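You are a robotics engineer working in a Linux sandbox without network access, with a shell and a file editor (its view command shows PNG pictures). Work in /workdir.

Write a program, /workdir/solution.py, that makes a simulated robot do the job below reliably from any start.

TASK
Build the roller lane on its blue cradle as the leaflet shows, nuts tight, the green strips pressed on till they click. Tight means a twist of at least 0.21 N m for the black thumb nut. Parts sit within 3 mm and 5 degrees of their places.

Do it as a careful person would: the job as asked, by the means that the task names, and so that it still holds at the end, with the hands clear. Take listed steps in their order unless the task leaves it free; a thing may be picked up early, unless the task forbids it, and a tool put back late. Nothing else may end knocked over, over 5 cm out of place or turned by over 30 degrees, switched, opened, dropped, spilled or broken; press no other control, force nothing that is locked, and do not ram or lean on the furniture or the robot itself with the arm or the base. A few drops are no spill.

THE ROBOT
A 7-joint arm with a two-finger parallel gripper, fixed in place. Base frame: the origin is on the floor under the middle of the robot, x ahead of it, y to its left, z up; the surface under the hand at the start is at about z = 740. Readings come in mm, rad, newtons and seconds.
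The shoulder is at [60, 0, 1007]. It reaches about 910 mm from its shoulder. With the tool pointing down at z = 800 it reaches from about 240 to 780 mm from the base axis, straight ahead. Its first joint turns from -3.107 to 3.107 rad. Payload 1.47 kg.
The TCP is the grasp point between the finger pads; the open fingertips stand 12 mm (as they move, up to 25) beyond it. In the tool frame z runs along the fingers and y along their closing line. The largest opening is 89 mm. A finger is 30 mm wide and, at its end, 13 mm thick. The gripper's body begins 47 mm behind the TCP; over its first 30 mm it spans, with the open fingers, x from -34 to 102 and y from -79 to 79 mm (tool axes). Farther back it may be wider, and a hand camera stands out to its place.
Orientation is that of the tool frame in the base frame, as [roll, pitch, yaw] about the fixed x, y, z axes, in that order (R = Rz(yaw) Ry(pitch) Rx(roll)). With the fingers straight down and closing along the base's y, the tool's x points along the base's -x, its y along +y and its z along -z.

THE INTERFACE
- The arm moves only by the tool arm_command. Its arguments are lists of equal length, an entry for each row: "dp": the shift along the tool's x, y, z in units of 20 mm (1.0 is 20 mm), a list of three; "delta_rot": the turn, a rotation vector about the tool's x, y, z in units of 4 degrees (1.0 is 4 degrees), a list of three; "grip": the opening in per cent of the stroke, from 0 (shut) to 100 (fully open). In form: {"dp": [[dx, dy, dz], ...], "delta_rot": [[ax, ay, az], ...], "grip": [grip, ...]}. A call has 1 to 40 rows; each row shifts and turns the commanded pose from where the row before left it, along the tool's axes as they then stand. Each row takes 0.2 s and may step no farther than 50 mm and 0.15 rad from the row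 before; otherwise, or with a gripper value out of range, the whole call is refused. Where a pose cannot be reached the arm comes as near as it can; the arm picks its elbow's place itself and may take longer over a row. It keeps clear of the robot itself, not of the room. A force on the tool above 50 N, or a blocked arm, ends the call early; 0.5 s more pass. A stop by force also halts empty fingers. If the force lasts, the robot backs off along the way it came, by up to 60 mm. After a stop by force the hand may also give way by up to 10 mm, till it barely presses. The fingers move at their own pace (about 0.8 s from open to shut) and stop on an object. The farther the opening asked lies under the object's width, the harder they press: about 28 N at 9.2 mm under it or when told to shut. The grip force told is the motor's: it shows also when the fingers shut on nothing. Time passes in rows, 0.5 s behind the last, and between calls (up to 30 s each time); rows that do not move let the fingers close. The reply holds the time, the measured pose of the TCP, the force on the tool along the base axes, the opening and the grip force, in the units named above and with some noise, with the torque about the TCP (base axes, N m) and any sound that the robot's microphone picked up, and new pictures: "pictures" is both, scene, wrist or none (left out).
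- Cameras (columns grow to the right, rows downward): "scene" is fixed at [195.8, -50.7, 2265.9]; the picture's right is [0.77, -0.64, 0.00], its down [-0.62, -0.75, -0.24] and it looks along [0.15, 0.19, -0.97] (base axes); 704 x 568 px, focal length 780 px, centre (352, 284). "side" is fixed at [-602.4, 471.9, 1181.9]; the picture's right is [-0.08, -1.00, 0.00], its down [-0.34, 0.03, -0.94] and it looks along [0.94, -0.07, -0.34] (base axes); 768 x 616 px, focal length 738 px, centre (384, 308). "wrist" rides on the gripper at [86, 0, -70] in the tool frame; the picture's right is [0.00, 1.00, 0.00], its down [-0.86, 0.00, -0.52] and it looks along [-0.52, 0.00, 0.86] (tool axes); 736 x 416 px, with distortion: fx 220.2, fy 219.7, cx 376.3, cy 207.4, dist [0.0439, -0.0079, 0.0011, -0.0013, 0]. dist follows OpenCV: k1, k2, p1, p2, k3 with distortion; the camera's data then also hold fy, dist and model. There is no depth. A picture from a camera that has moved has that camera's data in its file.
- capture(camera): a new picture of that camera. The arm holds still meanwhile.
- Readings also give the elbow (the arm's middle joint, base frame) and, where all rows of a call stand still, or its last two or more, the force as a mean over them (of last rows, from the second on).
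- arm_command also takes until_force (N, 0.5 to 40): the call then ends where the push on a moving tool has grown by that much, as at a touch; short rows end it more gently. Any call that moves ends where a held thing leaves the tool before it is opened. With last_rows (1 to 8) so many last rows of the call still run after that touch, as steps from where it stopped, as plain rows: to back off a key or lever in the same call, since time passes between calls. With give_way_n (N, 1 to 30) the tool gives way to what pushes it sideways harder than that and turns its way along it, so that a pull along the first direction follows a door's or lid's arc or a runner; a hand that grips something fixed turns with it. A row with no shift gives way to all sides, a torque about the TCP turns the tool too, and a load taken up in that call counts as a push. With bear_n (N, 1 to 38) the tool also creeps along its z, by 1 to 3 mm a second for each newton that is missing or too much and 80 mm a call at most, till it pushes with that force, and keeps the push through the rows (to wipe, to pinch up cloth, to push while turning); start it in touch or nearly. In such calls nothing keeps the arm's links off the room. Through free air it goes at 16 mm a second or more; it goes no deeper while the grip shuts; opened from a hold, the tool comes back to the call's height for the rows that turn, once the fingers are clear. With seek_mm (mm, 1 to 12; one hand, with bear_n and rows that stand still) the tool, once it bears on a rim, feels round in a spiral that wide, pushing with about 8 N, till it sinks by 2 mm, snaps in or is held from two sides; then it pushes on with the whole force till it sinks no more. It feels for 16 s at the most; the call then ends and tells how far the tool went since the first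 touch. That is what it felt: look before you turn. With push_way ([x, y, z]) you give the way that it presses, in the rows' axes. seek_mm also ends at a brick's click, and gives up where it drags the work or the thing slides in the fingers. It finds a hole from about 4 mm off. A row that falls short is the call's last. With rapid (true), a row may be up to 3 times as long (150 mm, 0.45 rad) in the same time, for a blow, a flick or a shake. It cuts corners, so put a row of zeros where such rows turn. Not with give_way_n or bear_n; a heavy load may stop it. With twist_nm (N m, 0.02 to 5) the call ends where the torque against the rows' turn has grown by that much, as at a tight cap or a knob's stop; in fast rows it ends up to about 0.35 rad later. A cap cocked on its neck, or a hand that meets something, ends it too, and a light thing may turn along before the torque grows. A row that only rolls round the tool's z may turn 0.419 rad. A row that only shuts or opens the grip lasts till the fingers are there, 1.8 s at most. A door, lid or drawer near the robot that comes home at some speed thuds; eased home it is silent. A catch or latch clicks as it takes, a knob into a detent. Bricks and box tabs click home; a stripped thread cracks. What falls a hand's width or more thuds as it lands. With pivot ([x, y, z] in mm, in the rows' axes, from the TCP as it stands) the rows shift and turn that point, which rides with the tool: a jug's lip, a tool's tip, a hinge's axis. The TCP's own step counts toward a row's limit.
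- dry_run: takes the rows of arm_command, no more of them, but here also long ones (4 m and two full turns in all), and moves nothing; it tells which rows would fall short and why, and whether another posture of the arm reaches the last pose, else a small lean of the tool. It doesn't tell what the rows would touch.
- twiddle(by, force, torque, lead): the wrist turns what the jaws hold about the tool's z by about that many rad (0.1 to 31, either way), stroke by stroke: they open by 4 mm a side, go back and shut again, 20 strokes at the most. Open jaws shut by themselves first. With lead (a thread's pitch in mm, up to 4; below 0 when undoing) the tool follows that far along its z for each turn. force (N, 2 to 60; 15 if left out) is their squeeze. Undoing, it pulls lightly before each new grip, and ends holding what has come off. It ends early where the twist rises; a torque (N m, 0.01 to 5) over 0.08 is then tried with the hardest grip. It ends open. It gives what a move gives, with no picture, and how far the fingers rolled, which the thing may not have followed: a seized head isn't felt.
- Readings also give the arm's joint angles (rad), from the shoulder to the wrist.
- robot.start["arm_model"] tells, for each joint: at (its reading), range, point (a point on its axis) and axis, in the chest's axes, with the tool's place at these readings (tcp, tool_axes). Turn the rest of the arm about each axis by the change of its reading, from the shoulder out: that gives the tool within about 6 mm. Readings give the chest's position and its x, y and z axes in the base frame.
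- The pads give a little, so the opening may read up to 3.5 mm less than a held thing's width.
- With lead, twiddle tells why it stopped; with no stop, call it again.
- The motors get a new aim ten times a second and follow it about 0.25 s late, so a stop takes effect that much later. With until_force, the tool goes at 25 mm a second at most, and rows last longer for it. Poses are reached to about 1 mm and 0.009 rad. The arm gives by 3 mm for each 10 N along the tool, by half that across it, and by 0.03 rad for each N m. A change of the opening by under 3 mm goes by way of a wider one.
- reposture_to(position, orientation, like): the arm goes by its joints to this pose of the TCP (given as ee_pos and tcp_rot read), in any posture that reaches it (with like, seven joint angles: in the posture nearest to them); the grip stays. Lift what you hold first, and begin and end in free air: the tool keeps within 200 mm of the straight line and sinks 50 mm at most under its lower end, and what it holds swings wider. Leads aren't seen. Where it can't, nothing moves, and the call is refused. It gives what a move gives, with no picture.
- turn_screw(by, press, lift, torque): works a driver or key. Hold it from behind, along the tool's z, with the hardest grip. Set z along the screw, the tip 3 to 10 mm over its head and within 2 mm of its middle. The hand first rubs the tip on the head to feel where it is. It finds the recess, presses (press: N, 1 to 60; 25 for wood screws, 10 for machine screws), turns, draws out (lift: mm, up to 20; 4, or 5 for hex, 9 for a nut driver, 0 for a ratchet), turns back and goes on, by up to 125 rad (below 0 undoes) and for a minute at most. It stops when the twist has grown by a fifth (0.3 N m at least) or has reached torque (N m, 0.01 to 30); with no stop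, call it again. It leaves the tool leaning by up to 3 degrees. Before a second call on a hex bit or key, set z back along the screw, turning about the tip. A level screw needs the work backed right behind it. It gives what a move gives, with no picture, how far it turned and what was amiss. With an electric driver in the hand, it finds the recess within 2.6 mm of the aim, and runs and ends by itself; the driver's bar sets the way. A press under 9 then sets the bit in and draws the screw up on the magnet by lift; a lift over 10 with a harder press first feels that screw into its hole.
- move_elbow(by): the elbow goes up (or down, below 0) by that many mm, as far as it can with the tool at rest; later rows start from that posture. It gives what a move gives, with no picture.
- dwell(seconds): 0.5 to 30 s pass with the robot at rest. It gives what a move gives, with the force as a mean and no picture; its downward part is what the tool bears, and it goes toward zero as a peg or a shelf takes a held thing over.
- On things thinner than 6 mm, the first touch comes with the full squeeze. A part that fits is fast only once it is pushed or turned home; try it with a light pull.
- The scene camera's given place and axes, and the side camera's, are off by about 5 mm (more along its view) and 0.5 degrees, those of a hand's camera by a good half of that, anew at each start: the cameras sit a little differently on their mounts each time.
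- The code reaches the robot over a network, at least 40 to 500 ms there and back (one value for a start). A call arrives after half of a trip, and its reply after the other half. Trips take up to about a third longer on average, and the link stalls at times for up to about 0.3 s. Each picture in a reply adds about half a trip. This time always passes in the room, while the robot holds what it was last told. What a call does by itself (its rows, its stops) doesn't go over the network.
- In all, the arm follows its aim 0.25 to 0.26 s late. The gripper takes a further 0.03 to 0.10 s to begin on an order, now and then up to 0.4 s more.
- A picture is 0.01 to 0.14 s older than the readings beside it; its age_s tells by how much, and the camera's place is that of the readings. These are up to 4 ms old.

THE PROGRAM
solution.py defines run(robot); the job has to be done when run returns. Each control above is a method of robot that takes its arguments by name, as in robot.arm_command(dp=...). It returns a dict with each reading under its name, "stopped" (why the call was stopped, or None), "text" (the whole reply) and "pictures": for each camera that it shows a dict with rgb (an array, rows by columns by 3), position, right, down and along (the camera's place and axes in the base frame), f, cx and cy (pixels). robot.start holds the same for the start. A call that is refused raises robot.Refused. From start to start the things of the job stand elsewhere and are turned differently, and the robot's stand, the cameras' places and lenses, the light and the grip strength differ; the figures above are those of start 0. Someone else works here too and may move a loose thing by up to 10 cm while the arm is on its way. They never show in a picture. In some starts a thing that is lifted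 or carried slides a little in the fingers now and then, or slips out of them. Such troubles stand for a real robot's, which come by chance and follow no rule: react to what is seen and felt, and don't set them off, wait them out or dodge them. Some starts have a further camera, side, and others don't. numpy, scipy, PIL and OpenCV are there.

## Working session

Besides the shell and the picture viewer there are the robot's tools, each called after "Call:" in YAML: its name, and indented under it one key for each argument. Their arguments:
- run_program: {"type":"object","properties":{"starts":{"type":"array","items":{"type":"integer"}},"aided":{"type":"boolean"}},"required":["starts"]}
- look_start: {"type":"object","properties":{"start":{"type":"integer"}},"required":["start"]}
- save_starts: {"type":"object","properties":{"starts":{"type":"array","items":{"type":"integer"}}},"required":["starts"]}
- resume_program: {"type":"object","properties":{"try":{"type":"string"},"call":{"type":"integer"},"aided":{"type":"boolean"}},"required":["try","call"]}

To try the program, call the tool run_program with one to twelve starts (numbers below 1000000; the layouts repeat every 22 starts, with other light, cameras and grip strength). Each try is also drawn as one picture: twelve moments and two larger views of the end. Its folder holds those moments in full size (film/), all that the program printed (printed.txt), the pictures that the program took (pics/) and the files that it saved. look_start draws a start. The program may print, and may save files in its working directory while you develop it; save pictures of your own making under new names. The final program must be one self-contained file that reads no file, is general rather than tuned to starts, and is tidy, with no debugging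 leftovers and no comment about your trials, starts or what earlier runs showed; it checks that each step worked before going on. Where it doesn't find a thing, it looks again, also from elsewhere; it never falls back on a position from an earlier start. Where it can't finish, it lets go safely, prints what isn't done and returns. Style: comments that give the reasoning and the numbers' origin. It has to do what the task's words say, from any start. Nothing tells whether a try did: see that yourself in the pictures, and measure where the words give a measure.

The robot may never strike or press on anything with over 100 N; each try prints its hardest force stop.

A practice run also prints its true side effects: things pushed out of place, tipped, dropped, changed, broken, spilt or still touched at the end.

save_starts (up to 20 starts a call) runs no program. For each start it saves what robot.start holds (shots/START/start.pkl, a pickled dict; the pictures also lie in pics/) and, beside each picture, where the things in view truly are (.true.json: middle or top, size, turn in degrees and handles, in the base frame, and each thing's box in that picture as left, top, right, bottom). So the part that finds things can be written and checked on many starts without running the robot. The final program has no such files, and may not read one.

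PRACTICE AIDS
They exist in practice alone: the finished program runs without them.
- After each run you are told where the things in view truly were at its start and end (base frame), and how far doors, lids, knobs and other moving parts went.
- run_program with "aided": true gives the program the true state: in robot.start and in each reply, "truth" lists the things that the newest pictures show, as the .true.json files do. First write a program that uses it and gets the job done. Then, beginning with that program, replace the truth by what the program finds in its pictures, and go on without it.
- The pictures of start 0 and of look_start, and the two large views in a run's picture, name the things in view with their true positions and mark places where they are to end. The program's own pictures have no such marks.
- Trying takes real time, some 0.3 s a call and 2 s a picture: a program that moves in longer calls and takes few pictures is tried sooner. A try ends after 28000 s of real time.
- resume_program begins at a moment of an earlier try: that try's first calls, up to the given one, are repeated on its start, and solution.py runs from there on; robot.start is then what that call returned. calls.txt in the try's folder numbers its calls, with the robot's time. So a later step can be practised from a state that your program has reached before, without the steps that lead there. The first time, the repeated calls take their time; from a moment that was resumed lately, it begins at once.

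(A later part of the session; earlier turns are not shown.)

```bash
cd /workdir && cat mk.sh && wc -l src/*.py dev/*.py && cat dev/hdr.py src/10_geom.py src/20_parts.py
```

```text
#!/bin/sh
cat dev/hdr.py src/*.py > final.py
if [ "$1" = final ]; then cp final.py solution.py; else cat final.py dev/hook.py $1 > solution.py; fi
python3 -m pyflakes final.py 2>/dev/null; python3 -c "import solution"
   159 src/10_geom.py
    40 src/20_parts.py
   297 src/30_sight.py
   163 src/40_arm.py
    86 src/50_kinds.py
   131 src/60_bench.py
   260 src/70_hand.py
   148 src/80_build.py
    43 dev/arm1.py
    34 dev/base0.py
    47 dev/col.py
    11 dev/hdr.py
    14 dev/hm.py
    85 dev/hook.py
    28 dev/kin0.py
    20 dev/lib.py
    25 dev/m1.py
    53 dev/m2.py
    22 dev/m3.py
   103 dev/meas.py
     1 dev/model0.py
    25 dev/ortho.py
    28 dev/p1.py
    20 dev/reach.py
    58 dev/t2.py
    20 dev/t3.py
    20 dev/t4.py
     6 dev/v1.py
    38 dev/v2.py
    16 dev/v3.py
    15 dev/v4.py
  2016 total
import contextlib
import dataclasses
import functools
import itertools

import cv2
import numpy as np
from scipy.ndimage import gaussian_filter1d
from scipy.spatial import cKDTree
from scipy.spatial.transform import Rotation

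# ---------------------------------------------------------------- geometry
# Lengths are in mm, and a pose is a 4 x 4 matrix in the base frame unless said otherwise.

UP = np.array([0.0, 0.0, 1.0])
BENCH = 740.0                       # height of the bench top, from the task


def frame(p=(0, 0, 0), R=None):
    T = np.eye(4)
    T[:3, 3] = p
    if R is not None:
        T[:3, :3] = R
    return T


def spin(axis, degrees):
    """A turn about the x, y or z axis (0, 1, 2)."""
    return frame(R=Rotation.from_rotvec(np.eye(3)[axis] * np.radians(degrees)).as_matrix())


def shift(x=0.0, y=0.0, z=0.0):
    return frame((x, y, z))


def lifted(T, dz):
    return shift(z=dz) @ T


def inv(T):
    return frame(-T[:3, :3].T @ T[:3, 3], T[:3, :3].T)


def apply(T, points):
    return np.asarray(points, float) @ T[:3, :3].T + T[:3, 3]


def unit(v):
    v = np.asarray(v, float)
    return v / np.maximum(np.linalg.norm(v, axis=-1, keepdims=True), 1e-9)


def nudged(T, d):
    """T shifted by d[:3] and turned by d[3:] (rad), both in its own axes."""
    return T @ frame(d[:3], Rotation.from_rotvec(d[3:]).as_matrix())


def heading(v):
    return np.degrees(np.arctan2(v[1], v[0]))


def distance(A, B):
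    return np.linalg.norm(A[:3, 3] - B[:3, 3])


def angle_between(A, B):
    return np.degrees(Rotation.from_matrix(A[:3, :3].T @ B[:3, :3]).magnitude())


def ramp(x, lo, hi):
    return np.clip((x - lo) / (hi - lo), 0, 1)


class Shape:
    """A thing made of boxes and cylinders, with points sampled along its edges.

    A box is (x0, x1, y0, y1, z0, z1), a cylinder (axis, centre, radius, from, to) and a hole the
    rim (centre, radius) in a face that looks up.  The first `painted` solids, boxes before
    cylinders, have the thing's colour; only their outline is sought by colour."""

    def __init__(self, colour=None, boxes=(), cylinders=(), holes=(), painted=None, step=4.0):
        self.colour, self.step = colour, step
        self.boxes = [np.array(b, float).reshape(3, 2) for b in boxes]
        self.cylinders = [(a, np.array(c, float), r, lo, hi) for a, c, r, lo, hi in cylinders]
        count = len(self.boxes) + len(self.cylinders)
        self.painted = np.arange(count + 1) < (count if painted is None else painted)
        self.painted[-1] = True                       # holes carry the index -1
        self.planes, self.corners, rows, flanks = [], [], [], []
        eye = np.eye(3)
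        # An edge row holds a point, its tangent, the normals of its two faces and its solid.
        for k, b in enumerate(self.boxes):
            self.planes.append((np.vstack([-eye, eye]), np.r_[-b[:, 0], b[:, 1]]))
            self.corners.append(np.array(list(itertools.product(*b))))
            for a, i, j in itertools.product(range(3), (0, 1), (0, 1)):
                u, v = (a + 1) % 3, (a + 2) % 3
                rest = np.r_[eye[a], eye[u] * (2 * i - 1), eye[v] * (2 * j - 1), k]
                corner = eye[u] * b[u, i] + eye[v] * b[v, j]
                rows += [np.concatenate([corner + eye[a] * s, rest]) for s in self._along(*b[a])]
        for k, (a, c, r, lo, hi) in enumerate(self.cylinders, len(self.boxes)):
            ring = self._ring(a, 16)
            self.planes.append((np.vstack([ring, -eye[a], eye[a]]), np.r_[ring @ c + 0.98 * r, -lo, hi]))
            self.corners.append(np.vstack([c + r * ring + eye[a] * s for s in (lo, hi)]))
            flanks += [c + r * ring[::2] + eye[a] * s for s in self._along(lo, hi)]
            for n, (s, sign) in itertools.product(self._ring(a, 32 if r > 6 else 12), ((lo, -1), (hi, 1))):
                rows.append(np.r_[c + r * n + eye[a] * s, np.cross(eye[a], n), n, sign * eye[a], k])
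        for c, r in holes:
            rows += [np.r_[c + r * n, np.cross(UP, n), -n, UP, -1] for n in self._ring(2, 16)]
        rows = np.array(rows)
        # An edge that lies in or on another solid of the thing is only a seam.
        seam = np.zeros(len(rows), bool)
        for k, (n, d) in enumerate(self.planes):
            seam |= (rows[:, :3] @ n.T <= d + 0.05).all(1) & (rows[:, 12] != k) & (rows[:, 12] >= 0)
        self.edges = rows[~seam]
        self.hull = np.vstack(self.corners)
        self.skin = np.vstack([self.edges[:, :3], self.hull] + flanks)
        self.lo, self.hi = self.hull.min(0), self.hull.max(0)
        self.middle, self.radius = (self.lo + self.hi) / 2, np.linalg.norm(self.hi - self.lo) / 2

    def _along(self, lo, hi):
        n = int((hi - lo) / self.step + 0.37)
        return lo + (np.arange(n) + 0.5) * (hi - lo) / max(n, 1)

    @staticmethod
    def _ring(axis, n):
        t = (np.arange(n) + 0.5) * 2 * np.pi / n
        return np.roll(np.c_[np.zeros(n), np.cos(t), np.sin(t)], axis, axis=1)

    def gap(self, points, most):
        """About how far the nearest of the points is from the thing (below 0: inside), up to `most`."""
        points = points[((points > self.lo - most) & (points < self.hi + most)).all(1)]
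        return min((points @ n.T - d).max(1).min(initial=most) for n, d in self.planes) if len(points) else most

    def hides(self, eye, points, margin=0.0):
        """Which points the thing hides from the eye (all in the thing's frame)."""
        hidden = np.zeros(len(points), bool)
        ray = points - eye
        reach = 1 - 0.3 / np.linalg.norm(ray, axis=1)
        for n, d in self.planes:
            speed = ray @ n.T
            speed[np.abs(speed) < 1e-9] = 1e-9
            t = (d + margin - 0.02 - n @ eye) / speed
            enter = np.where(speed < 0, t, 0.0).max(1)
            leave = np.where(speed > 0, t, 1.0).min(1)
            hidden |= enter < np.minimum(leave, reach)
        return hidden

    def seen_edges(self, eye):
        """Edge points in sight of the eye: place, tangent, way out, and whether on the painted outline."""
        e = self.edges
        to_eye = eye - e[:, :3]
        a, b = (e[:, 6:9] * to_eye).sum(1) > 0, (e[:, 9:12] * to_eye).sum(1) > 0
        rows = [np.c_[e[:, :6], e[:, 6:9] + e[:, 9:12], (a ^ b) & self.painted[e[:, 12].astype(int)]][a | b]]
        for k, (axis, c, r, lo, hi) in enumerate(self.cylinders, len(self.boxes)):
            t = np.eye(3)[axis]
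            w = (eye - c) * (1 - t)
            cos = r / max(np.linalg.norm(w), r)
            for side in (-1, 1):
                n = cos * unit(w) + side * np.sqrt(1 - cos * cos) * np.cross(t, unit(w))
                rows += [np.concatenate([c + r * n + t * s, t, n, [self.painted[k]]]) for s in self._along(lo, hi)]
        e = np.vstack(rows)
        e = e[~self.hides(eye, e[:, :3])]
        return e[:, :3], e[:, 3:6], e[:, 6:9], e[:, 9] > 0


def gap(a, A, b, B, most=20.0):
    """The room between shape a at pose A and shape b at pose B, up to `most`."""
    D = inv(B) @ A
    if np.linalg.norm(apply(D, a.middle) - b.middle) > a.radius + b.radius + most:
        return most
    return min(b.gap(apply(D, a.skin), most), a.gap(apply(inv(D), b.skin), most))


# ---------------------------------------------------------------- the kit
# All sizes were measured in close pictures of the hand camera.

def mirrored(boxes):
    """The boxes together with their mirror images across y = 0."""
    return list(boxes) + [(x0, x1, -y1, -y0, z0, z1) for x0, x1, y0, y1, z0, z1 in boxes]


# The cradle's frame lies on the bench midway between the four studs, with x toward the pocket.
STUDS = [(-100, -79), (100, 79), (100, -79), (-100, 79)]
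CRADLE = Shape("blue",
               boxes=[(-116, -84, -96, 96, 0, 16), (84, 116, -96, 96, 0, 16),
                      (170.7, 186.5, -33.4, 33.4, 7.5, 28.5)]
               + mirrored([(-84, 84, 14, 36, 0, 14), (116, 190, 14, 36, 0, 7.5)]),
               cylinders=[(2, (x, y, 0), 4, 16, 35) for x, y in STUDS], painted=7)

# A rail's frame lies under its flange, midway between the two holes.
SLOTS = np.arange(-140, 141, 40)
TEETH = np.r_[-160, (SLOTS[:, None] + (-3.5, 3.5)).ravel(), 160].reshape(-1, 2)
RAIL = Shape("pale",
             boxes=[(-160, 160, -31, 15, 0, 3), (-160, 160, -31, -28, 0, 18)]
             + [(x0, x1, -31, -28, 18, 34) for x0, x1 in TEETH],
             holes=[((x, 0, 3), 4.6) for x in (-100, 100)])

ROLLER = [(0, (0, 0, 0), r, -half, half) for r, half in ((11, 43), (4.6, 47), (3, 56))]   # body, hub, axle
WHITE_ROLLER = Shape("pale", cylinders=ROLLER, painted=1, step=3)
RED_ROLLER = Shape("red", cylinders=ROLLER, painted=1, step=3)
NUT = Shape("dark", cylinders=[(2, (0, 0, 0), 15, 30, 44), (2, (0, 0, 0), 9.5, 0, 30)], painted=1, step=3)
STRIP = Shape("green", boxes=[(-160, 160, -5, 5, 0, 22)])
STOP = Shape("yellow", boxes=[(-42, 42, -7, 7, 24, 66), (-30, 30, -5, 5, 0, 24)], painted=1)   # plate, tongue

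# Things that are only to be kept clear of.
HOLDER = Shape(boxes=[(-45, 45, -25, 25, -9, 0), (-38, 38, -11, 11, 0, 15)])      # in the stop's frame
TRAY = Shape("tan", boxes=[(-95, 95, -135, 135, 0, 9)]
             + mirrored([(-95, 95, y - 2, y + 2, 9, 26.6) for y in (22, 122)]))
LEAFLET = Shape("pale", boxes=[(-210, 210, 0, 300, -3, 0)], step=8)
LEAFLET_FOOT = Shape("pale", boxes=[(-210, 210, 0, 50, -3, 0)], step=8)
LEAFLET_LEAN = spin(0, 62)
```

```bash
cd /workdir && cat src/30_sight.py src/40_arm.py
```

```text
# ---------------------------------------------------------------- sight

# The bench's log(R/G) and log(B/G) under a light in which white and grey things have none.
BENCH_TINT = np.array([0.28, -0.39])
# The mix of R, G and B in which a coloured thing's outline is sharpest against wood, shade and grey.
CONTRAST = {"blue": (-1, 0, 1), "green": (-1, 1, 0), "red": (1, -1, 0), "yellow": (0, 1, -1)}


class Camera:
    """What is learnt about a camera: how it really sits on its mount, and how it tints the bench."""

    def __init__(self):
        self.mount, self.level = np.zeros(6), 100.0
        self.votes = np.zeros((40, 50))

    def learn_tint(self, a, b, level):
        """The commonest brown that is not in deep shade is the bench's."""
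        lit = level > 45
        self.votes += np.histogram2d(a[lit], b[lit], self.votes.shape, ((0.1, 0.7), (-0.85, -0.1)))[0]

    @property
    def tint(self):
        if self.votes.sum() < 3000:
            return BENCH_TINT
        i, j = np.unravel_index(cv2.GaussianBlur(self.votes, (0, 0), 2).argmax(), self.votes.shape)
        return np.array([0.1 + (i + 0.5) * 0.015, -0.85 + (j + 0.5) * 0.015])


class View:
    """A picture with its camera's place, and with a map (0 to 255) for each colour of the kit."""

    def __init__(self, picture, camera, hand=None):
        self.camera, self.rgb = camera, picture["rgb"]
        axes = np.array([picture["right"], picture["down"], picture["along"]]).T
        self.given = frame(picture["position"], Rotation.from_matrix(axes).as_matrix())
        self.focal = np.array([picture["f"], picture.get("fy", picture["f"])])
        self.centre, self.dist = np.array([picture["cx"], picture["cy"]]), picture.get("dist", np.zeros(5))
        self.open = np.full(self.rgb.shape[:2], 255, np.uint8)
        if hand is not None:
            self._blank(*hand)
        self.maps = self._colours()

    @property
    def pose(self):
        return nudged(self.given, self.camera.mount)

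    def _blank(self, shape, T):
        """Leaves out the pixels that show the hand."""
        for corners in shape.corners[:-2]:
            uv = self.project(apply(T, corners), widest=6)
            cv2.fillConvexPoly(self.open, cv2.convexHull(uv[uv[:, 0] > -999].astype(np.int32)), 0)
        self.open[374:] = 0                           # the gripper's body fills the rows from here down
        self.open = cv2.erode(self.open, np.ones((5, 5)))

    def _colours(self):
        # Ratios of the channels hold in light and shade alike; the 5 tames the grain in dark places.
        rgb = cv2.GaussianBlur(self.rgb.astype(np.float32), (0, 0), 0.6) + 5
        a, b, level = np.log(rgb[..., 0] / rgb[..., 1]), np.log(rgb[..., 2] / rgb[..., 1]), rgb.mean(2)
        if self.given[2, 3] > BENCH + 250:            # from nearer, the tray may outvote the bench
            self.camera.learn_tint(a, b, level)
        cast = self.camera.tint - BENCH_TINT
        a, b = a - cast[0], b - cast[1]
        bench = (np.abs(a - BENCH_TINT[0]) < 0.06) & (np.abs(b - BENCH_TINT[1]) < 0.08)
        if bench.sum() > 5000:
            self.camera.level = np.median(level[bench])
        light = np.log(level / self.camera.level)
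        # Each ramp spans the gap between two clusters of these ratios in pictures of the kit.
        green = ramp(a, -0.1, -0.3) * ramp(b, 0.0, -0.12)
        red = ramp(a, 0.55, 0.8) * ramp(a + 1.3 * b, -0.15, 0.1)
        yellow = ramp(b, -0.25, -0.45) * ramp(a + 0.12 * b, 0.1, 0.02) * ramp(a, -0.2, -0.1) * ramp(light, -0.6, -0.3)
        grey = ramp(np.abs(a - b), 0.38, 0.2) * (1 - green)
        wood = ramp(a - b, 0.22, 0.4) * ramp(a, 0.04, 0.1) * ramp(light, -1.5, -1.0) * (1 - red) * (1 - yellow)
        maps = dict(blue=ramp(b - a, 0.2, 0.45) * ramp(b, 0.05, 0.2), green=green, red=red, yellow=yellow,
                    pale=grey * ramp(light, -0.8, -0.4), wood=wood,
                    dark=np.maximum(grey * ramp(light, 0.5, 0.2), ramp(light, -1.1, -1.5)),
                    tan=wood * ramp(a + 0.72 * b, -0.02, -0.09))
        return {name: (255 * m).astype(np.uint8) for name, m in maps.items()}

    def project(self, points, widest=4.0):
        """Pixel places of points; -9999 for those behind the camera or beyond the lens model's field."""
        Y = apply(inv(self.pose), points)
        depth = np.maximum(Y[..., 2], 1.0)
        x, y = Y[..., 0] / depth, Y[..., 1] / depth
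        r = x * x + y * y
        k1, k2, p1, p2 = self.dist[:4]
        g = 1 + k1 * r + k2 * r * r
        uv = np.stack([x * g + 2 * p1 * x * y + p2 * (r + 2 * x * x),
                       y * g + p1 * (r + 2 * y * y) + 2 * p2 * x * y], -1) * self.focal + self.centre
        uv[(r > widest) | (Y[..., 2] < 5)] = -9999
        return uv

    def sharpness(self, point):
        """How well the view shows the place: the more for being near, nothing if it is out of the picture."""
        uv = self.project(point + 30 * np.vstack([np.eye(3), -np.eye(3)]))
        return self.sample(self.open, uv[None]).mean() / np.linalg.norm(point - self.pose[:3, 3])

    @staticmethod
    def sample(image, uv, how=cv2.INTER_LINEAR):
        return cv2.remap(image, uv.astype(np.float32), None, how)


class Plan:
    """The views laid on top of each other on level planes, over a rectangle of the frame `site`.

    On the plane through a thing all views agree about its outline, whatever their slant."""

    def __init__(self, views, site, xs, ys, cell=3.0):
        self.views, self.site, self.cell = views, site, cell
        self.xy = np.stack(np.meshgrid(np.arange(*xs, cell), np.arange(*ys, cell)), -1)

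    def layer(self, height, *colours):
        """The mean of these colours' maps (0 to 1) at that height over the bench; 0 where no view shows it."""
        points = apply(self.site, np.dstack([self.xy, np.full(self.xy.shape[:2], height)]))
        sums, total = 0.0, 1e-9
        for view in self.views:
            uv, ray = view.project(points), view.pose[:3, 3] - points
            # Steep, near views count most: they are sharpest and have least in the way.
            weight = (view.sample(view.open, uv) > 250) * (200 * ray[..., 2] / (ray * ray).sum(2)) ** 4
            sums = sums + weight * np.array([view.sample(view.maps[c], uv) for c in colours])
            total = total + weight
        return (sums / total / 255).astype(np.float32)

    def footprint(self, shape, T, solids=None):
        mask = np.zeros(self.xy.shape[:2], np.uint8)
        for corners in shape.corners[:solids]:
            uv = (apply(inv(self.site) @ T, corners)[:, :2] - self.xy[0, 0]) / self.cell
            cv2.fillConvexPoly(mask, cv2.convexHull((uv * 16).astype(np.int32)), 1, shift=4)
        return mask

    def candidates(self, shape, rest, height, span, count, taken=(), on_wood=True):
        """Likely poses of a thing that lies as in `rest`, turned by up to `span` degrees.

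        They are ranked by its colour inside the outline times bare wood round about: that passes
        over the leaflet's drawings and the parts on the next bench."""
        inside, wood = self.layer(height, shape.colour, "wood")
        around = (1 - inside) * (wood if on_wood else 1)
        for other, T in taken:
            inside[self.footprint(other, T, other.painted[:-1].sum()) > 0] = 0
        half = self.cell * (int((np.linalg.norm(shape.hull, axis=1).max() + 15) / self.cell) + 1)
        stencil = Plan([], np.eye(4), (-half, half + 1), (-half, half + 1), self.cell)
        best, turn = np.zeros(inside.shape), np.zeros(inside.shape)
        for yaw in range(0, span, 3 if shape.radius > 100 else 9):       # steps that move its ends by 4 mm
            mask = stencil.footprint(shape, spin(2, yaw) @ rest, shape.painted[:-1].sum())
            away = cv2.distanceTransform(1 - mask, cv2.DIST_L2, 3) * self.cell
            score = 1.0
            for image, kernel in ((inside, mask), (around, (away > 3) & (away < 13))):
                score = score * cv2.filter2D(image, -1, np.float32(kernel / kernel.sum()), borderType=cv2.BORDER_CONSTANT)
            best, turn = np.maximum(best, score), np.where(score > best, yaw, turn)
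        peaks = np.argwhere((best >= cv2.dilate(best, np.ones((7, 7)))) & (best > 0.2))
        return [(best[i, j], self.site @ shift(*self.xy[i, j]) @ spin(2, turn[i, j]) @ rest)
                for i, j in sorted(peaks, key=lambda ij: -best[tuple(ij)])[:count]]


class Outline:
    """The edge points of a shape at pose T that a view shows, with their outward normals in the picture."""

    def __init__(self, view, shape, T, others=()):
        self.view, self.shape = view, shape
        eye = view.pose[:3, 3]
        own, tangent, out, rim = shape.seen_edges(apply(inv(T), eye))
        X = apply(T, own)
        uv = view.project(X)
        slope = np.stack([view.project(X + 0.1 * e) - uv for e in np.eye(3)], -1) / 0.1
        along = np.einsum("nij,nj->ni", slope, tangent @ T[:3, :3].T)
        normal = unit(along[:, ::-1] * (1, -1))
        pull = np.einsum("ni,nij->nj", normal, slope)       # pixels along the normal for each mm of shift
        sign = np.where((pull * (out @ T[:3, :3].T)).sum(1) < 0, -1.0, 1.0)[:, None]
        normal, pull = normal * sign, pull * sign
        # An outline in front of more of the same thing does not show in its colour.
        rim[rim] = ~shape.hides(apply(inv(T), eye), apply(inv(T), X + 2.5 * unit(pull) + 60 * unit(X - eye))[rim]) \
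            if len(shape.boxes) > 1 else True
        keep = view.sample(view.open, uv[None])[0] > 250 if len(uv) else np.zeros(0, bool)
        for other, B in others:
            if keep.any() and hinders(other, B, eye, shape, T):
                keep[keep] = ~other.hides(apply(inv(B), eye), apply(inv(B), X[keep]), 0.5)
        self.share = (keep & rim).sum() / max(rim.sum(), 1)
        self.scale = view.focal[0] / np.median(np.linalg.norm(X - eye, axis=1))        # pixels for each mm
        # Two edges that run side by side within 2.6 pixels blur into one, which is neither's place.
        crowded = np.zeros(len(uv), bool)
        i, j = np.flatnonzero(keep)[cKDTree(uv[keep]).query_pairs(6, output_type="ndarray")].T
        apart = np.linalg.norm(np.cross(own[i] - own[j], tangent[i]), axis=1)
        pair = (np.abs(((uv[i] - uv[j]) * normal[i]).sum(1)) < 2.6) & (apart > 1.2) \
            & (np.abs((normal[i] * normal[j]).sum(1)) > 0.9)
        crowded[i[pair]] = crowded[j[pair]] = True
        self.uv, self.normal, self.rim, self.lone = uv[keep], normal[keep], rim[keep], ~crowded[keep]
        self.X, self.pull = X[keep], pull[keep]

    def effect(self, T):
        """How far each point moves along its normal with a shift and a turn of the frame T."""
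        pull = self.pull @ T[:3, :3]
        return np.c_[pull, np.cross(apply(inv(T), self.X), pull)]

    def _across(self, image, steps, how=cv2.INTER_LINEAR):
        return self.view.sample(image, self.uv[:, None] + self.normal[:, None] * steps[:, None], how).astype(float)

    def colour_step(self, reach):
        """Where, within `reach` pixels, the thing's colour ends; and how clearly (0 to 1)."""
        side = int(2 * np.clip(2.5 * self.scale, 2, 6))
        steps = np.arange(-int(2 * reach) - side, int(2 * reach) + side + 1) / 2
        total = np.cumsum(self._across(self.view.maps[self.shape.colour], steps), 1) / 255 / side
        drop = 2 * total[:, side:-side] - total[:, :-2 * side] - total[:, 2 * side:]
        steps = steps[side:-side] + 0.25
        k = (drop * np.exp(-0.3 * (steps / reach) ** 2)).argmax(1)
        clear = drop[np.arange(len(k)), k] * self.rim * (self._across(self.view.open, steps[::2]).min(1) > 250)
        return steps[k], np.clip(clear, 0, 1)

    def sharp_edge(self, reach):
        """Where, within `reach` pixels, the picture changes fastest; and how clearly (0 to 1)."""
        steps = np.arange(-reach - 1, reach + 1.01, 0.25)
        profile, use = self._across(self.view.rgb, steps, cv2.INTER_CUBIC), self.lone
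        if self.shape.colour in CONTRAST:
            profile, use = (profile @ CONTRAST[self.shape.colour])[..., None], use & self.rim
        change = gaussian_filter1d(np.linalg.norm(profile[:, 4:] - profile[:, :-4], axis=2), 1.0, axis=1)
        steps, rows = steps[2:-2], np.arange(len(change))
        peak = (change[:, 1:-1] >= change[:, :-2]) & (change[:, 1:-1] >= change[:, 2:])
        k = (peak * change[:, 1:-1] * np.exp(-0.5 * (steps[1:-1] / reach) ** 2)).argmax(1) + 1
        a, b, c = change[rows, k - 1], change[rows, k], change[rows, k + 1]
        between = np.clip(0.5 * (a - c) / np.minimum(a - 2 * b + c, -1e-6), -1, 1) * 0.25
        return steps[k] + between, ramp(b, 6, 40) * use * peak[rows, k - 1]


def hinders(other, B, eye, shape, T):
    """Whether the ball round the other thing reaches into the cone from the eye to this one."""
    a, b = apply(B, other.middle) - eye, apply(T, shape.middle) - eye
    widths = np.arcsin(np.minimum([other.radius / np.linalg.norm(a), shape.radius / np.linalg.norm(b)], 1))
    return np.arccos(np.clip(unit(a) @ unit(b), -1, 1)) < widths.sum()


def fit(shape, T, views, doubt, about=np.eye(4), others=(), reach=10.0, calibrate=False):
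    """The pose near T at which the shape's edges lie on those in the views.

    `doubt` tells how far T may be off, in mm along and degrees about the axes of T @ about.  Edges
    are sought by colour within `reach` mm, then finely.  With `calibrate`, the camera's place on
    its mount is fitted too."""
    spread = np.r_[doubt[:3], np.radians(doubt[3:])]
    moved, camera = np.zeros(6), views[0].camera
    if calibrate:                                     # the task gives about 3 mm and 0.3 degrees
        spread, moved = np.r_[spread, [3] * 3, [0.005] * 3], np.r_[moved, camera.mount]
    coarse = [r for r in (reach, reach, reach / 2, reach / 4) if r > 2]
    for stage, span in enumerate(coarse + [2.5, 1.5, 1.5]):
        rows = []
        for view in views:
            outline = Outline(view, shape, T, others)
            if outline.rim.sum() >= 8:
                pixels = max(span * outline.scale, 2.0) if stage < len(coarse) else span
                offset, weight = outline.colour_step(pixels) if stage < len(coarse) else outline.sharp_edge(pixels)
                effect = np.c_[outline.effect(T @ about), -outline.effect(view.pose)][:, :len(spread)]
                rows.append(np.c_[effect, offset, weight, np.full(len(offset), pixels)])
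        if not rows:
            break
        rows = np.vstack(rows)
        J, (offset, weight, pixels) = rows[:, :-3], rows[:, -3:].T
        d = np.zeros(len(spread))
        for tolerance in (1.0, 0.7, 0.5, 0.35, 0.25, 0.25, 0.25):          # stray edges count less and less
            w = weight / (1 + ((offset - J @ d) / (tolerance * pixels)) ** 2) ** 2 / (0.5 * pixels) ** 2
            d = np.linalg.solve(J.T @ (J * w[:, None]) + np.diag(spread ** -2),
                                J.T @ (w * offset) - moved / spread ** 2)
        T, moved = nudged(T @ about, d[:6]) @ inv(about), moved + d
        if calibrate:
            camera.mount = moved[6:]
    return T


def match(shape, T, views, others=()):
    """The part of the shape's outline that the views bear out, and the most of it that one of them shows."""
    hits = total = share = 0.0
    for view in views:
        outline = Outline(view, shape, T, others)
        if outline.rim.sum() >= 8:
            offset, clear = outline.colour_step(max(3.0, 3 * outline.scale))
            good = (clear > 0.3) & (np.abs(offset) < max(1.6, 1.5 * outline.scale))
            hits, total = hits + good.sum() * outline.scale ** 2, total + outline.rim.sum() * outline.scale ** 2
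            share = max(share, outline.share)
    return hits / max(total, 1e-6), share


def slide_in_fingers(shape, T, pads, view):
    """How a held thing, thought to be at T, has slid between the pads: a motion in the frame `pads`.

    The hand shades it and it hangs over things of its own colour, so this goes by edges alone: of
    all slides along the pads and turns between them, it takes the one that meets the most edge."""
    outline = Outline(view, shape, T)
    tone = cv2.GaussianBlur(np.log(view.rgb.astype(np.float32) + 20), (0, 0), 0.8)
    slopes = [cv2.Sobel(tone, -1, 1 - k, k, scale=1 / 8) * (view.open[..., None] > 250) for k in (0, 1)]
    points, normal = apply(inv(pads), outline.X[outline.lone]), outline.normal[outline.lone]
    shifts = np.array(list(itertools.product(np.arange(-4, 4.1, 0.5), [0], np.arange(-4, 12.1, 0.5))))
    best = (0.0, np.eye(4))
    for pitch in range(-10, 11) if len(points) else ():
        uv = view.project(apply(pads, apply(spin(1, pitch), points) + shifts[:, None]))
        across = sum(view.sample(slopes[k], uv) * normal[:, k, None] for k in (0, 1))
        edge = np.tanh(np.linalg.norm(across, axis=2) / 0.15).mean(1)
        # One picture cannot tell a slide down from one away from the camera; weight makes it slide down.
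        edge -= 0.04 * np.abs(shifts[:, 0]) + 0.004 * np.abs(shifts[:, 2]) + 0.01 * abs(pitch)
        best = max(best, (edge.max(), frame(shifts[edge.argmax()]) @ spin(1, pitch)), key=lambda b: b[0])
    return best[1]


# ---------------------------------------------------------------- the arm

STROKE = 89.0
CAMERA_AT = np.array([86.0, 0.0, -70.0])            # in the tool frame, from the task


class Trouble(Exception):
    """A step did not work out.  It can be tried again after a new look."""


def tip_depth(width):
    """How far the fingertips stand beyond the TCP: they swing on 52.6 mm links, deepest at 20 mm."""
    return 25.2 - 52.6 + np.sqrt(52.6 ** 2 - ((width - 20) / 2) ** 2)


@functools.lru_cache(maxsize=None)
def hand(width):
    """The gripper at that opening: pads, fingers, knuckles and links, then its body and the camera."""
    h, t = width / 2, tip_depth(width)
    return Shape(boxes=mirrored([(-13, 13, h, h + 6.5, t - 17, t), (-15, 15, h, h + 13, t - 42, t - 17),
                                 (-16, 16, h, h + 22, t - 52, t - 34),
                                 (-16, 16, 0.7 * h, 0.6 * h + 36, -60, t - 50)])
                 + [(-38, 38, -56, 56, -220, -47), (38, 106, -30, 30, -130, -54)])


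def hand_down(p, facing, lean=0.0):
    """The tool at p with its fingers down and its camera looking toward `facing` (degrees).

    A lean above 0 tips the fingers toward the camera's side, so that the camera looks more steeply down."""
    return frame(p) @ spin(2, facing) @ spin(1, 180 + lean)


def pose_of(reply):
    return frame(reply["ee_pos"], Rotation.from_euler("xyz", reply["tcp_rot"]).as_matrix())


def wrapped(degrees):
    return (degrees + 180) % 360 - 180


class Kinematics:
    """The arm with its elbow straight above the line from shoulder to wrist (third joint at 0)."""

    def __init__(self, start):
        model, chest = start["arm_model"], np.array(start["chest position"])
        self.at, self.limits = np.array(model["at"]), np.array(model["range"])
        self.points, self.axes = np.array(model["point"]) + chest, unit(model["axis"])
        self.tool = frame(np.array(model["tcp"]) + chest,
                          Rotation.from_matrix(np.array(model["tool_axes"]).T).as_matrix())
        self.shoulder = self.points[0]

    def bearing(self, p):
        return heading(p - self.shoulder)

    def roll(self, T):
        """About where the last joint stands at that pose (degrees): 0 when the camera faces the robot."""
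        return wrapped(self.bearing(T[:3, 3]) - heading(T[:3, 1]) - 90)

    def forward(self, q):
        T, points, axes = np.eye(4), [], []
        turns = Rotation.from_rotvec(self.axes * (q - self.at)[:, None]).as_matrix()
        for point, axis, R in zip(self.points, self.axes, turns):
            points.append(apply(T, point))
            axes.append(T[:3, :3] @ axis)
            T = T @ frame(point - R @ point, R)
        return T @ self.tool, np.array(points), np.array(axes)

    def solve(self, T):
        """Joint angles for a tool pose, or None near a joint's limit or full stretch."""
        if np.linalg.norm(apply(T, (0, 0, -150)) - self.shoulder) > 770:       # the flange's reach
            return None
        q = np.array([np.radians(self.bearing(T[:3, 3])), 0.3, 0, 1.8, 0, 1.0, np.radians(self.roll(T))])
        free = [0, 1, 3, 4, 5, 6]
        for _ in range(20):
            now, points, axes = self.forward(q)
            turn = Rotation.from_matrix(T[:3, :3] @ now[:3, :3].T).as_rotvec()
            error = np.r_[T[:3, 3] - now[:3, 3], 300 * turn]                   # a rad counts as 300 mm
            if np.linalg.norm(error) < 0.5:
                inside = (q > self.limits[:, 0] + 0.08).all() and (q < self.limits[:, 1] - 0.08).all()
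                return q if inside and q[3] > 0.55 else None
            J = np.vstack([np.cross(axes, now[:3, 3] - points).T, 300 * axes.T])[:, free]
            d = np.linalg.solve(J.T @ J + 30 * np.eye(6), J.T @ error)
            q[free] += d / max(1.0, np.abs(d).max() / 0.4)
        return None

    def reaches(self, T):
        """Whether the arm gets there with turning room left in its last joint."""
        return abs(self.roll(T)) < 135 and self.solve(T) is not None

    def between(self, A, B, step, turn=7.0, roll=None):
        """Poses on the straight way from A to B, turning the way round that the last joint allows."""
        sweep = wrapped(self.bearing(B[:3, 3]) - self.bearing(A[:3, 3]))
        yaw = sweep - self.roll(B) + (self.roll(A) if roll is None else roll + wrapped(self.roll(A) - roll))
        tilt = Rotation.from_matrix((inv(A) @ spin(2, -yaw) @ B)[:3, :3]).as_rotvec()
        n = int(max(distance(A, B) / step, (abs(yaw) + np.degrees(np.linalg.norm(tilt))) / turn)) + 1
        return [frame(A[:3, 3] + t * (B[:3, 3] - A[:3, 3]),
                      spin(2, t * yaw)[:3, :3] @ A[:3, :3] @ Rotation.from_rotvec(t * tilt).as_matrix())
                for t in np.arange(1, n + 1) / n]


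class Arm:
    """Moves in the base frame.  Rows count from the commanded pose, so that is tracked as `aim`."""

    def __init__(self, robot):
        self.robot, self.kin = robot, Kinematics(robot.start)
        self.note(robot.start)
        self.aim, self.opening = self.pose, self.width

    def note(self, reply):
        self.reply, self.pose, self.width = reply, pose_of(reply), reply["width"]
        self.roll = np.degrees(reply["joint angles"][6])

    def rows(self, poses, **how):
        """Runs through the poses, one a row; tells whether the robot ended the move early."""
        for i in range(0, len(poses), 40):
            part = poses[i:i + 40]
            steps = [inv(A) @ B for A, B in zip([self.aim] + part, part)]
            self.note(self.robot.arm_command(
                dp=[(D[:3, 3] / 20).tolist() for D in steps],
                delta_rot=[(Rotation.from_matrix(D[:3, :3]).as_rotvec(degrees=True) / 4).tolist() for D in steps],
                grip=[100 * min(self.opening / STROKE, 1)] * len(steps), **how))
            if self.reply["stopped"] or distance(self.pose, part[-1]) > 12:
                # The aim is now where the tool got to.  On a straight way down, its line is known exactly.
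                straight = "until_force" in how and angle_between(self.aim, part[-1]) < 0.1
                way = unit(part[-1][:3, 3] - self.aim[:3, 3])
                along = way * (way @ (self.pose[:3, 3] - self.aim[:3, 3]))
                self.aim = frame(along) @ self.aim if straight else self.pose
                return True
            self.aim = part[-1]
        return False

    def move(self, T, step=40.0):
        """A move through free air, of `step` mm in each 0.2 s."""
        if self.rows(self.kin.between(self.aim, T, step, roll=self.roll)):
            raise Trouble(f"a move ended early ({self.reply['stopped']})")

    def settle(self, T, step=15.0):
        """Goes to T.  A move lands up to 1 mm off, which the readings show, so it then makes up for that."""
        self.move(T, step)
        for _ in range(3):
            miss = (T[:3, 3] - self.pose[:3, 3]) * (1, 1, 0)
            if np.linalg.norm(miss) < 0.45:
                break
            self.move(frame(0.7 * miss) @ self.aim)

    def feel(self, dz, force, step=1.0):
        """Goes up or down by dz till the push on the tool has grown by `force`; tells whether it has."""
        return self.rows(self.kin.between(self.aim, lifted(self.aim, dz), step), until_force=force)

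    def jaws(self, opening):
        self.opening = opening
        self.rows([self.aim])

    def repose(self):
        """Takes the plain posture where the tool stands, which also makes the aim exactly known again."""
        like = self.kin.solve(self.aim)
        if like is not None:
            with contextlib.suppress(self.robot.Refused):
                self.note(self.robot.reposture_to(
                    position=self.aim[:3, 3].tolist(), like=like.tolist(),
                    orientation=Rotation.from_matrix(self.aim[:3, :3]).as_euler("xyz").tolist()))
```

```bash
cd /workdir && cat src/50_kinds.py src/60_bench.py
```

```text
# ---------------------------------------------------------------- how each part is found and handled

@dataclasses.dataclass(eq=False)
class Kind:
    name: str
    shape: Shape
    count: int = 1
    rests: tuple = ()          # poses in which it lies still, each with the height of the plane to seek it on
    span: int = 180            # degrees after which its outline from above repeats
    twin: np.ndarray = None    # a turn that leaves that outline the same, though not the thing
    least: float = 0.28        # the least product of plan score and outline match that counts as found
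    width: float = 0.0         # its thickness between the pads
    grips: tuple = ()          # (cost, pose of the tool in its frame)
    twists: tuple = ()         # (cost, turn of the tool that the shutting pads take out again, play a side)
    turns: tuple = (0, 180)    # turns about the upright in which it fits its seat
    entry: float = 0.0         # height over its seat at which it first meets the lane
    home: float = 0.0          # stopped higher than this over its seat, it is caught on something
    probes: tuple = ()         # sideways shifts to try when it is caught


def grips(width, y, lows, xs, pitches, corner=13.0, yaws=(0, 180)):
    """Grips across y with the fingertips' lowest corner at one of the heights `lows`, best first.

    They may be moved along the part by xs and pitched, which reaches farther but holds worse."""
    return [(0.5 * (low - lows[0]) + abs(x) / 16 + abs(pitch) / 10,
             hand_down((x, y, low + corner * abs(np.sin(np.radians(pitch)))), yaw, pitch) @ shift(z=-tip_depth(width)))
            for low, x, pitch, yaw in itertools.product(lows, both_ways(xs), both_ways(pitches), yaws)]


def twists(line, rolls, skews, plays):
    """Turns of the tool about the gripped line and about the upright.  The pads turn the part to suit."""
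    return [(abs(roll) / 5 + abs(skew) / 3 + k,
             frame(line) @ spin(2, skew) @ spin(0, roll) @ inv(frame(line)), play + 0.3 * abs(skew))
            for roll, skew, (k, play) in itertools.product(both_ways(rolls), both_ways(skews), enumerate(plays))]


def both_ways(values):
    return sorted({sign * v for v in values for sign in (1, -1)}, key=abs)


def around(*radii):
    return [(0, 0)] + [(r * np.cos(t), r * np.sin(t)) for r in radii for t in np.arange(6) * np.pi / 3 + r]


def rollers(name, shape, count):
    # The fingertips go 7.7 mm past the axis, which leaves them 3 mm over the bench.  The hubs pass
    # between the rails with 1 mm to spare at each end; else one lands on a slot, 11.5 mm too high.
    return Kind(name, shape, count, rests=[(shift(z=11), 16), (shift(z=37), 37), (shift(z=56), 56)], width=22,
                grips=grips(22, 0, (-7.7, -5.5), (0, 14, 28), (0, 10, 20, 30, 45)),
                twists=twists((0, 0, 0), (0, 8, 16), (0, 13, 26), (6, 3)),
                entry=18, home=6, probes=[(x, 0) for x in (0, 1, -1, 2, -2, 3.2, -3.2)])


LYING_NUT = shift(-22, 0, 9.4) @ spin(1, 79.6)                    # on the rims of its head and its stem
RAILS = Kind("rail", RAIL, 2, rests=[(np.eye(4), 2)], twin=shift(y=-16) @ spin(2, 180), width=3,
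             grips=grips(3, -29.5, (8,), (0, 40), (0, 10, 20)), twists=twists((0, -29.5, 20), (0, 4, 8), (0,), (9, 4)),
             turns=(0,), entry=19, home=8, probes=around(0.9, 1.8))
# A nut slides down its stud to 7.4 mm over the rail, where the thread takes it.
NUTS = Kind("thumb nut", NUT, 4, rests=[(np.eye(4), 37), (LYING_NUT, 15), (shift(z=44) @ spin(1, 180), 7)],
            span=360, width=30, grips=grips(30, 0, (32.5,), (0,), (0, 10, 20, 30, 40), 0, range(0, 360, 30)),
            twists=twists((0, 0, 37), (0,), (0,), (8, 3)), turns=range(0, 360, 30), entry=17, home=12,
            probes=around(1.0, 2.0))
WHITES, REDS = rollers("white roller", WHITE_ROLLER, 6), rollers("red roller", RED_ROLLER, 2)
# A strip clicks only within about 3 mm of its place along the rail.
STRIPS = Kind("guide strip", STRIP, 2, rests=[(np.eye(4), 18)], width=10,
              grips=grips(10, 0, (9,), (0, 30, 60), (0, 10, 20)), twists=twists((0, 0, 15), (0, 6), (0,), (8, 4)),
              entry=9, probes=[(x, 0) for x in (0, 0, 3, -3, 6, -6, 9, -9)])
STOPS = Kind("end stop", STOP, 1, rests=[(shift(z=9), 60)], least=0.15, width=14,
             grips=grips(14, 0, (48,), (0, 20), (0, 15, 30), 0), twists=twists((0, 0, 56), (0,), (0,), (8, 4)),
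             entry=21, home=8, probes=around(1.0, 2.0))
CRADLES, HOLDERS = Kind("cradle", CRADLE), Kind("holder", HOLDER)
TRAYS = Kind("tray", TRAY, rests=[(np.eye(4), 9)], least=0.08)
LEAFLETS = Kind("leaflet", LEAFLET, rests=[(LEAFLET_LEAN, 0)], span=360, least=0.18,
                twin=inv(LEAFLET_LEAN) @ shift(y=26) @ spin(2, 180) @ LEAFLET_LEAN)
# Big pale things come first, so that their corners are not taken for rollers.
SOUGHT = [RAILS, LEAFLETS, STRIPS, STOPS, REDS, WHITES, NUTS, TRAYS]

# The leaflet's steps 2 to 7, with each part's seat in the cradle's frame.  The nuts go crosswise.
STEPS = ([(RAILS, spin(2, side) @ shift(0, 79, 16)) for side in (0, 180)]
         + [(NUTS, shift(x, y, 19)) for x, y in STUDS]
         + [(kind, shift(x, 0, 37) @ spin(2, 90)) for x, kind in zip(SLOTS, [WHITES] * 4 + [REDS, WHITES, WHITES, REDS])]
         + [(STRIPS, shift(0, y, 44)) for y in (49.5, -49.5)]
         + [(STOPS, shift(178.6, 0, 7.5) @ spin(2, 90))])
LANE = Shape(boxes=[(-162, 162, -98, 98, 0, 66), (162, 192, -44, 44, 0, 74)])       # the room that it takes up


# ---------------------------------------------------------------- what lies where

LEVEL = (20, 20, 0.3, 0.2, 0.2, 10)                 # doubt about a thing that lies flat on the bench
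LOOSE = (20, 20, 10, 8, 8, 10)                      # and about one that may lie on something


@dataclasses.dataclass(eq=False)
class Thing:
    kind: Kind
    pose: np.ndarray
    seat: np.ndarray = None                         # set once it is built in

    @property
    def middle(self):
        return apply(self.pose, self.kind.shape.middle)


def at_rest(T, rest):
    """The pose `rest` at the place and heading of T."""
    L = T @ inv(rest)
    return shift(*L[:2, 3], BENCH) @ spin(2, heading(L[:3, 0])) @ rest


def bottom(shape, T):
    return apply(T, shape.hull)[:, 2].min()


class Bench:
    """The things that are known, and the questions that can be asked about them."""

    def __init__(self):
        self.things, self.site, self.bare = [], None, None

    def shapes(self, but=None):
        return [(t.kind.shape, t.pose) for t in self.things if t is not but]

    def loose(self, kind=None):
        return [t for t in self.things if t.kind.grips and t.seat is None and kind in (None, t.kind)]

    def missing(self, kind):
        return kind.count - sum(t.kind is kind for t in self.things)

    def room(self, shape, T, but=None, most=6.0):
        """How near the shape at T comes to the bench or to a known thing, up to `most`."""
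        return min([bottom(shape, T) - BENCH + 1.5, most] + [gap(shape, T, *other, most) for other in self.shapes(but)])

    def measure(self, kind, T, views, but=None, reach=10.0):
        """The pose of a thing that lies near T, and how well the views bear it out."""
        shape, others = kind.shape, self.shapes(but)
        views = sorted(views, key=lambda v: -v.sharpness(apply(T, shape.middle)))[:4]
        free = fit(shape, T, views, LOOSE, others=others, reach=reach)
        best = (match(shape, free, views, others)[0], free)
        # Lying flat is by far the likeliest, and a fit that takes it for granted is the more exact.
        for rest, _ in kind.rests:
            for start, span in ((free, 0), (T, reach)):
                level = at_rest(start, rest)
                if distance(level, start) < 2.5 and angle_between(level, start) < 3:
                    level = fit(shape, level, views, LEVEL, inv(rest), others, span)
                    agreement = match(shape, level, views, others)[0]
                    if agreement > best[0] - 0.08:
                        return level, agreement
        return best[1], best[0]

    def discover(self, views, xs, ys, anywhere=False):
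        """Seeks what is missing in that rectangle of the site; `anywhere` also in odd poses and on the lane."""
        plan = Plan(views, self.site, xs, ys)
        for kind in SOUGHT:
            if not self.missing(kind) or anywhere and not kind.grips:
                continue
            found, outline = [], LEAFLET_FOOT if kind is LEAFLETS else kind.shape
            taken = [(t.kind.shape, t.pose) for t in self.things if t.kind.shape.colour == outline.colour]
            for rest, height in kind.rests if anywhere else kind.rests[:1]:
                span = 1 if kind is NUTS and abs(rest[2, 2]) > 0.9 else kind.span      # upright, it is round
                for score, T in plan.candidates(outline, rest, height, span, self.missing(kind) + 2, taken, not anywhere):
                    for start in [T] if kind.twin is None else [T, T @ kind.twin]:
                        pose, agreement = self.measure(kind, start, views)
                        found.append((score * agreement, pose))
            for quality, pose in sorted(found, key=lambda f: -f[0]):
                own = plan.footprint(kind.shape, pose)
                twice = any((own & plan.footprint(kind.shape, t.pose)).sum() > 0.35 * own.sum()
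                            for t in self.things if t.kind.shape.colour == kind.shape.colour and t.kind.width == kind.width)
                if quality > kind.least and self.missing(kind) and not twice:
                    self.things.append(Thing(kind, pose))
                    if kind is STOPS and self.missing(HOLDERS):
                        self.things.append(Thing(HOLDERS, pose))

    def recheck(self, views, near):
        """Forgets the loose things about that point which are in plain view and yet not there."""
        gone = []
        for thing in self.loose():
            if np.linalg.norm(thing.middle - near) < 110 + thing.kind.shape.radius:
                agreement, share = match(thing.kind.shape, thing.pose, views, self.shapes(thing))
                if share > 0.6 and agreement < 0.4:
                    thing.pose, agreement = self.measure(thing.kind, thing.pose, views, thing)
                    gone += [thing] if agreement < 0.4 else []
        self.things = [t for t in self.things if t not in gone]
        return gone

    def chart(self, views):
        """Notes how far each spot of the site is from the bench's edges.  Things on the bench count as bench."""
        plan = Plan(views, self.site, *SITE, cell=5.0)
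        wood, tan = plan.layer(0, "wood", "tan")
        top = np.uint8(cv2.blur(wood - tan, (5, 5)) > 0.4)
        for shape, T in self.shapes():
            top |= cv2.dilate(plan.footprint(shape, T), np.ones((5, 5)))
        top = cv2.morphologyEx(top, cv2.MORPH_CLOSE, np.ones((7, 7)))
        self.bare = cv2.distanceTransform(np.pad(top, 1), cv2.DIST_L2, 3)[1:-1, 1:-1] * plan.cell
        self.plan = plan

    def free_spots(self, thing, rest, shoulder, count=10):
        """Poses in which the thing can be put by: well on the bench, clear of all else, near the robot."""
        plan, shape, spots = self.plan, thing.kind.shape, []
        taken = plan.footprint(LANE, self.site) | plan.footprint(LANE, self.site @ spin(2, 180))
        for other in self.shapes(thing):
            taken |= plan.footprint(*other)
        room = np.minimum(cv2.distanceTransform(1 - taken, cv2.DIST_L2, 3) * plan.cell, self.bare - 25)
        half = plan.cell * int(shape.radius / plan.cell + 8)
        stencil = Plan([], np.eye(4), (-half, half + 1), (-half, half + 1), plan.cell)
        away = np.linalg.norm(plan.xy - apply(inv(self.site), shoulder)[:2], axis=2)
        for yaw in range(0, 180, 30):
            clear = cv2.erode(room, stencil.footprint(shape, spin(2, yaw) @ rest), borderValue=0)
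            # Laid square to the bench's front edge, a roller cannot roll toward it.
            cost = np.where(clear > 14, np.maximum(away, 450) + 8 * np.maximum(35 - clear, 0) + abs(yaw - 90), np.inf)
            for i, j in np.argwhere((cost <= cv2.erode(cost, np.ones((9, 9)))) & (cost < 900)):
                spots.append((cost[i, j], self.site @ shift(*plan.xy[i, j]) @ spin(2, yaw)))
        return [T @ spin(2, side) @ rest for _, T in sorted(spots, key=lambda s: s[0])[:count] for side in (0, 180)]


SITE = (-660, 680), (-240, 520)                     # the part of the bench about the cradle that is in reach
```

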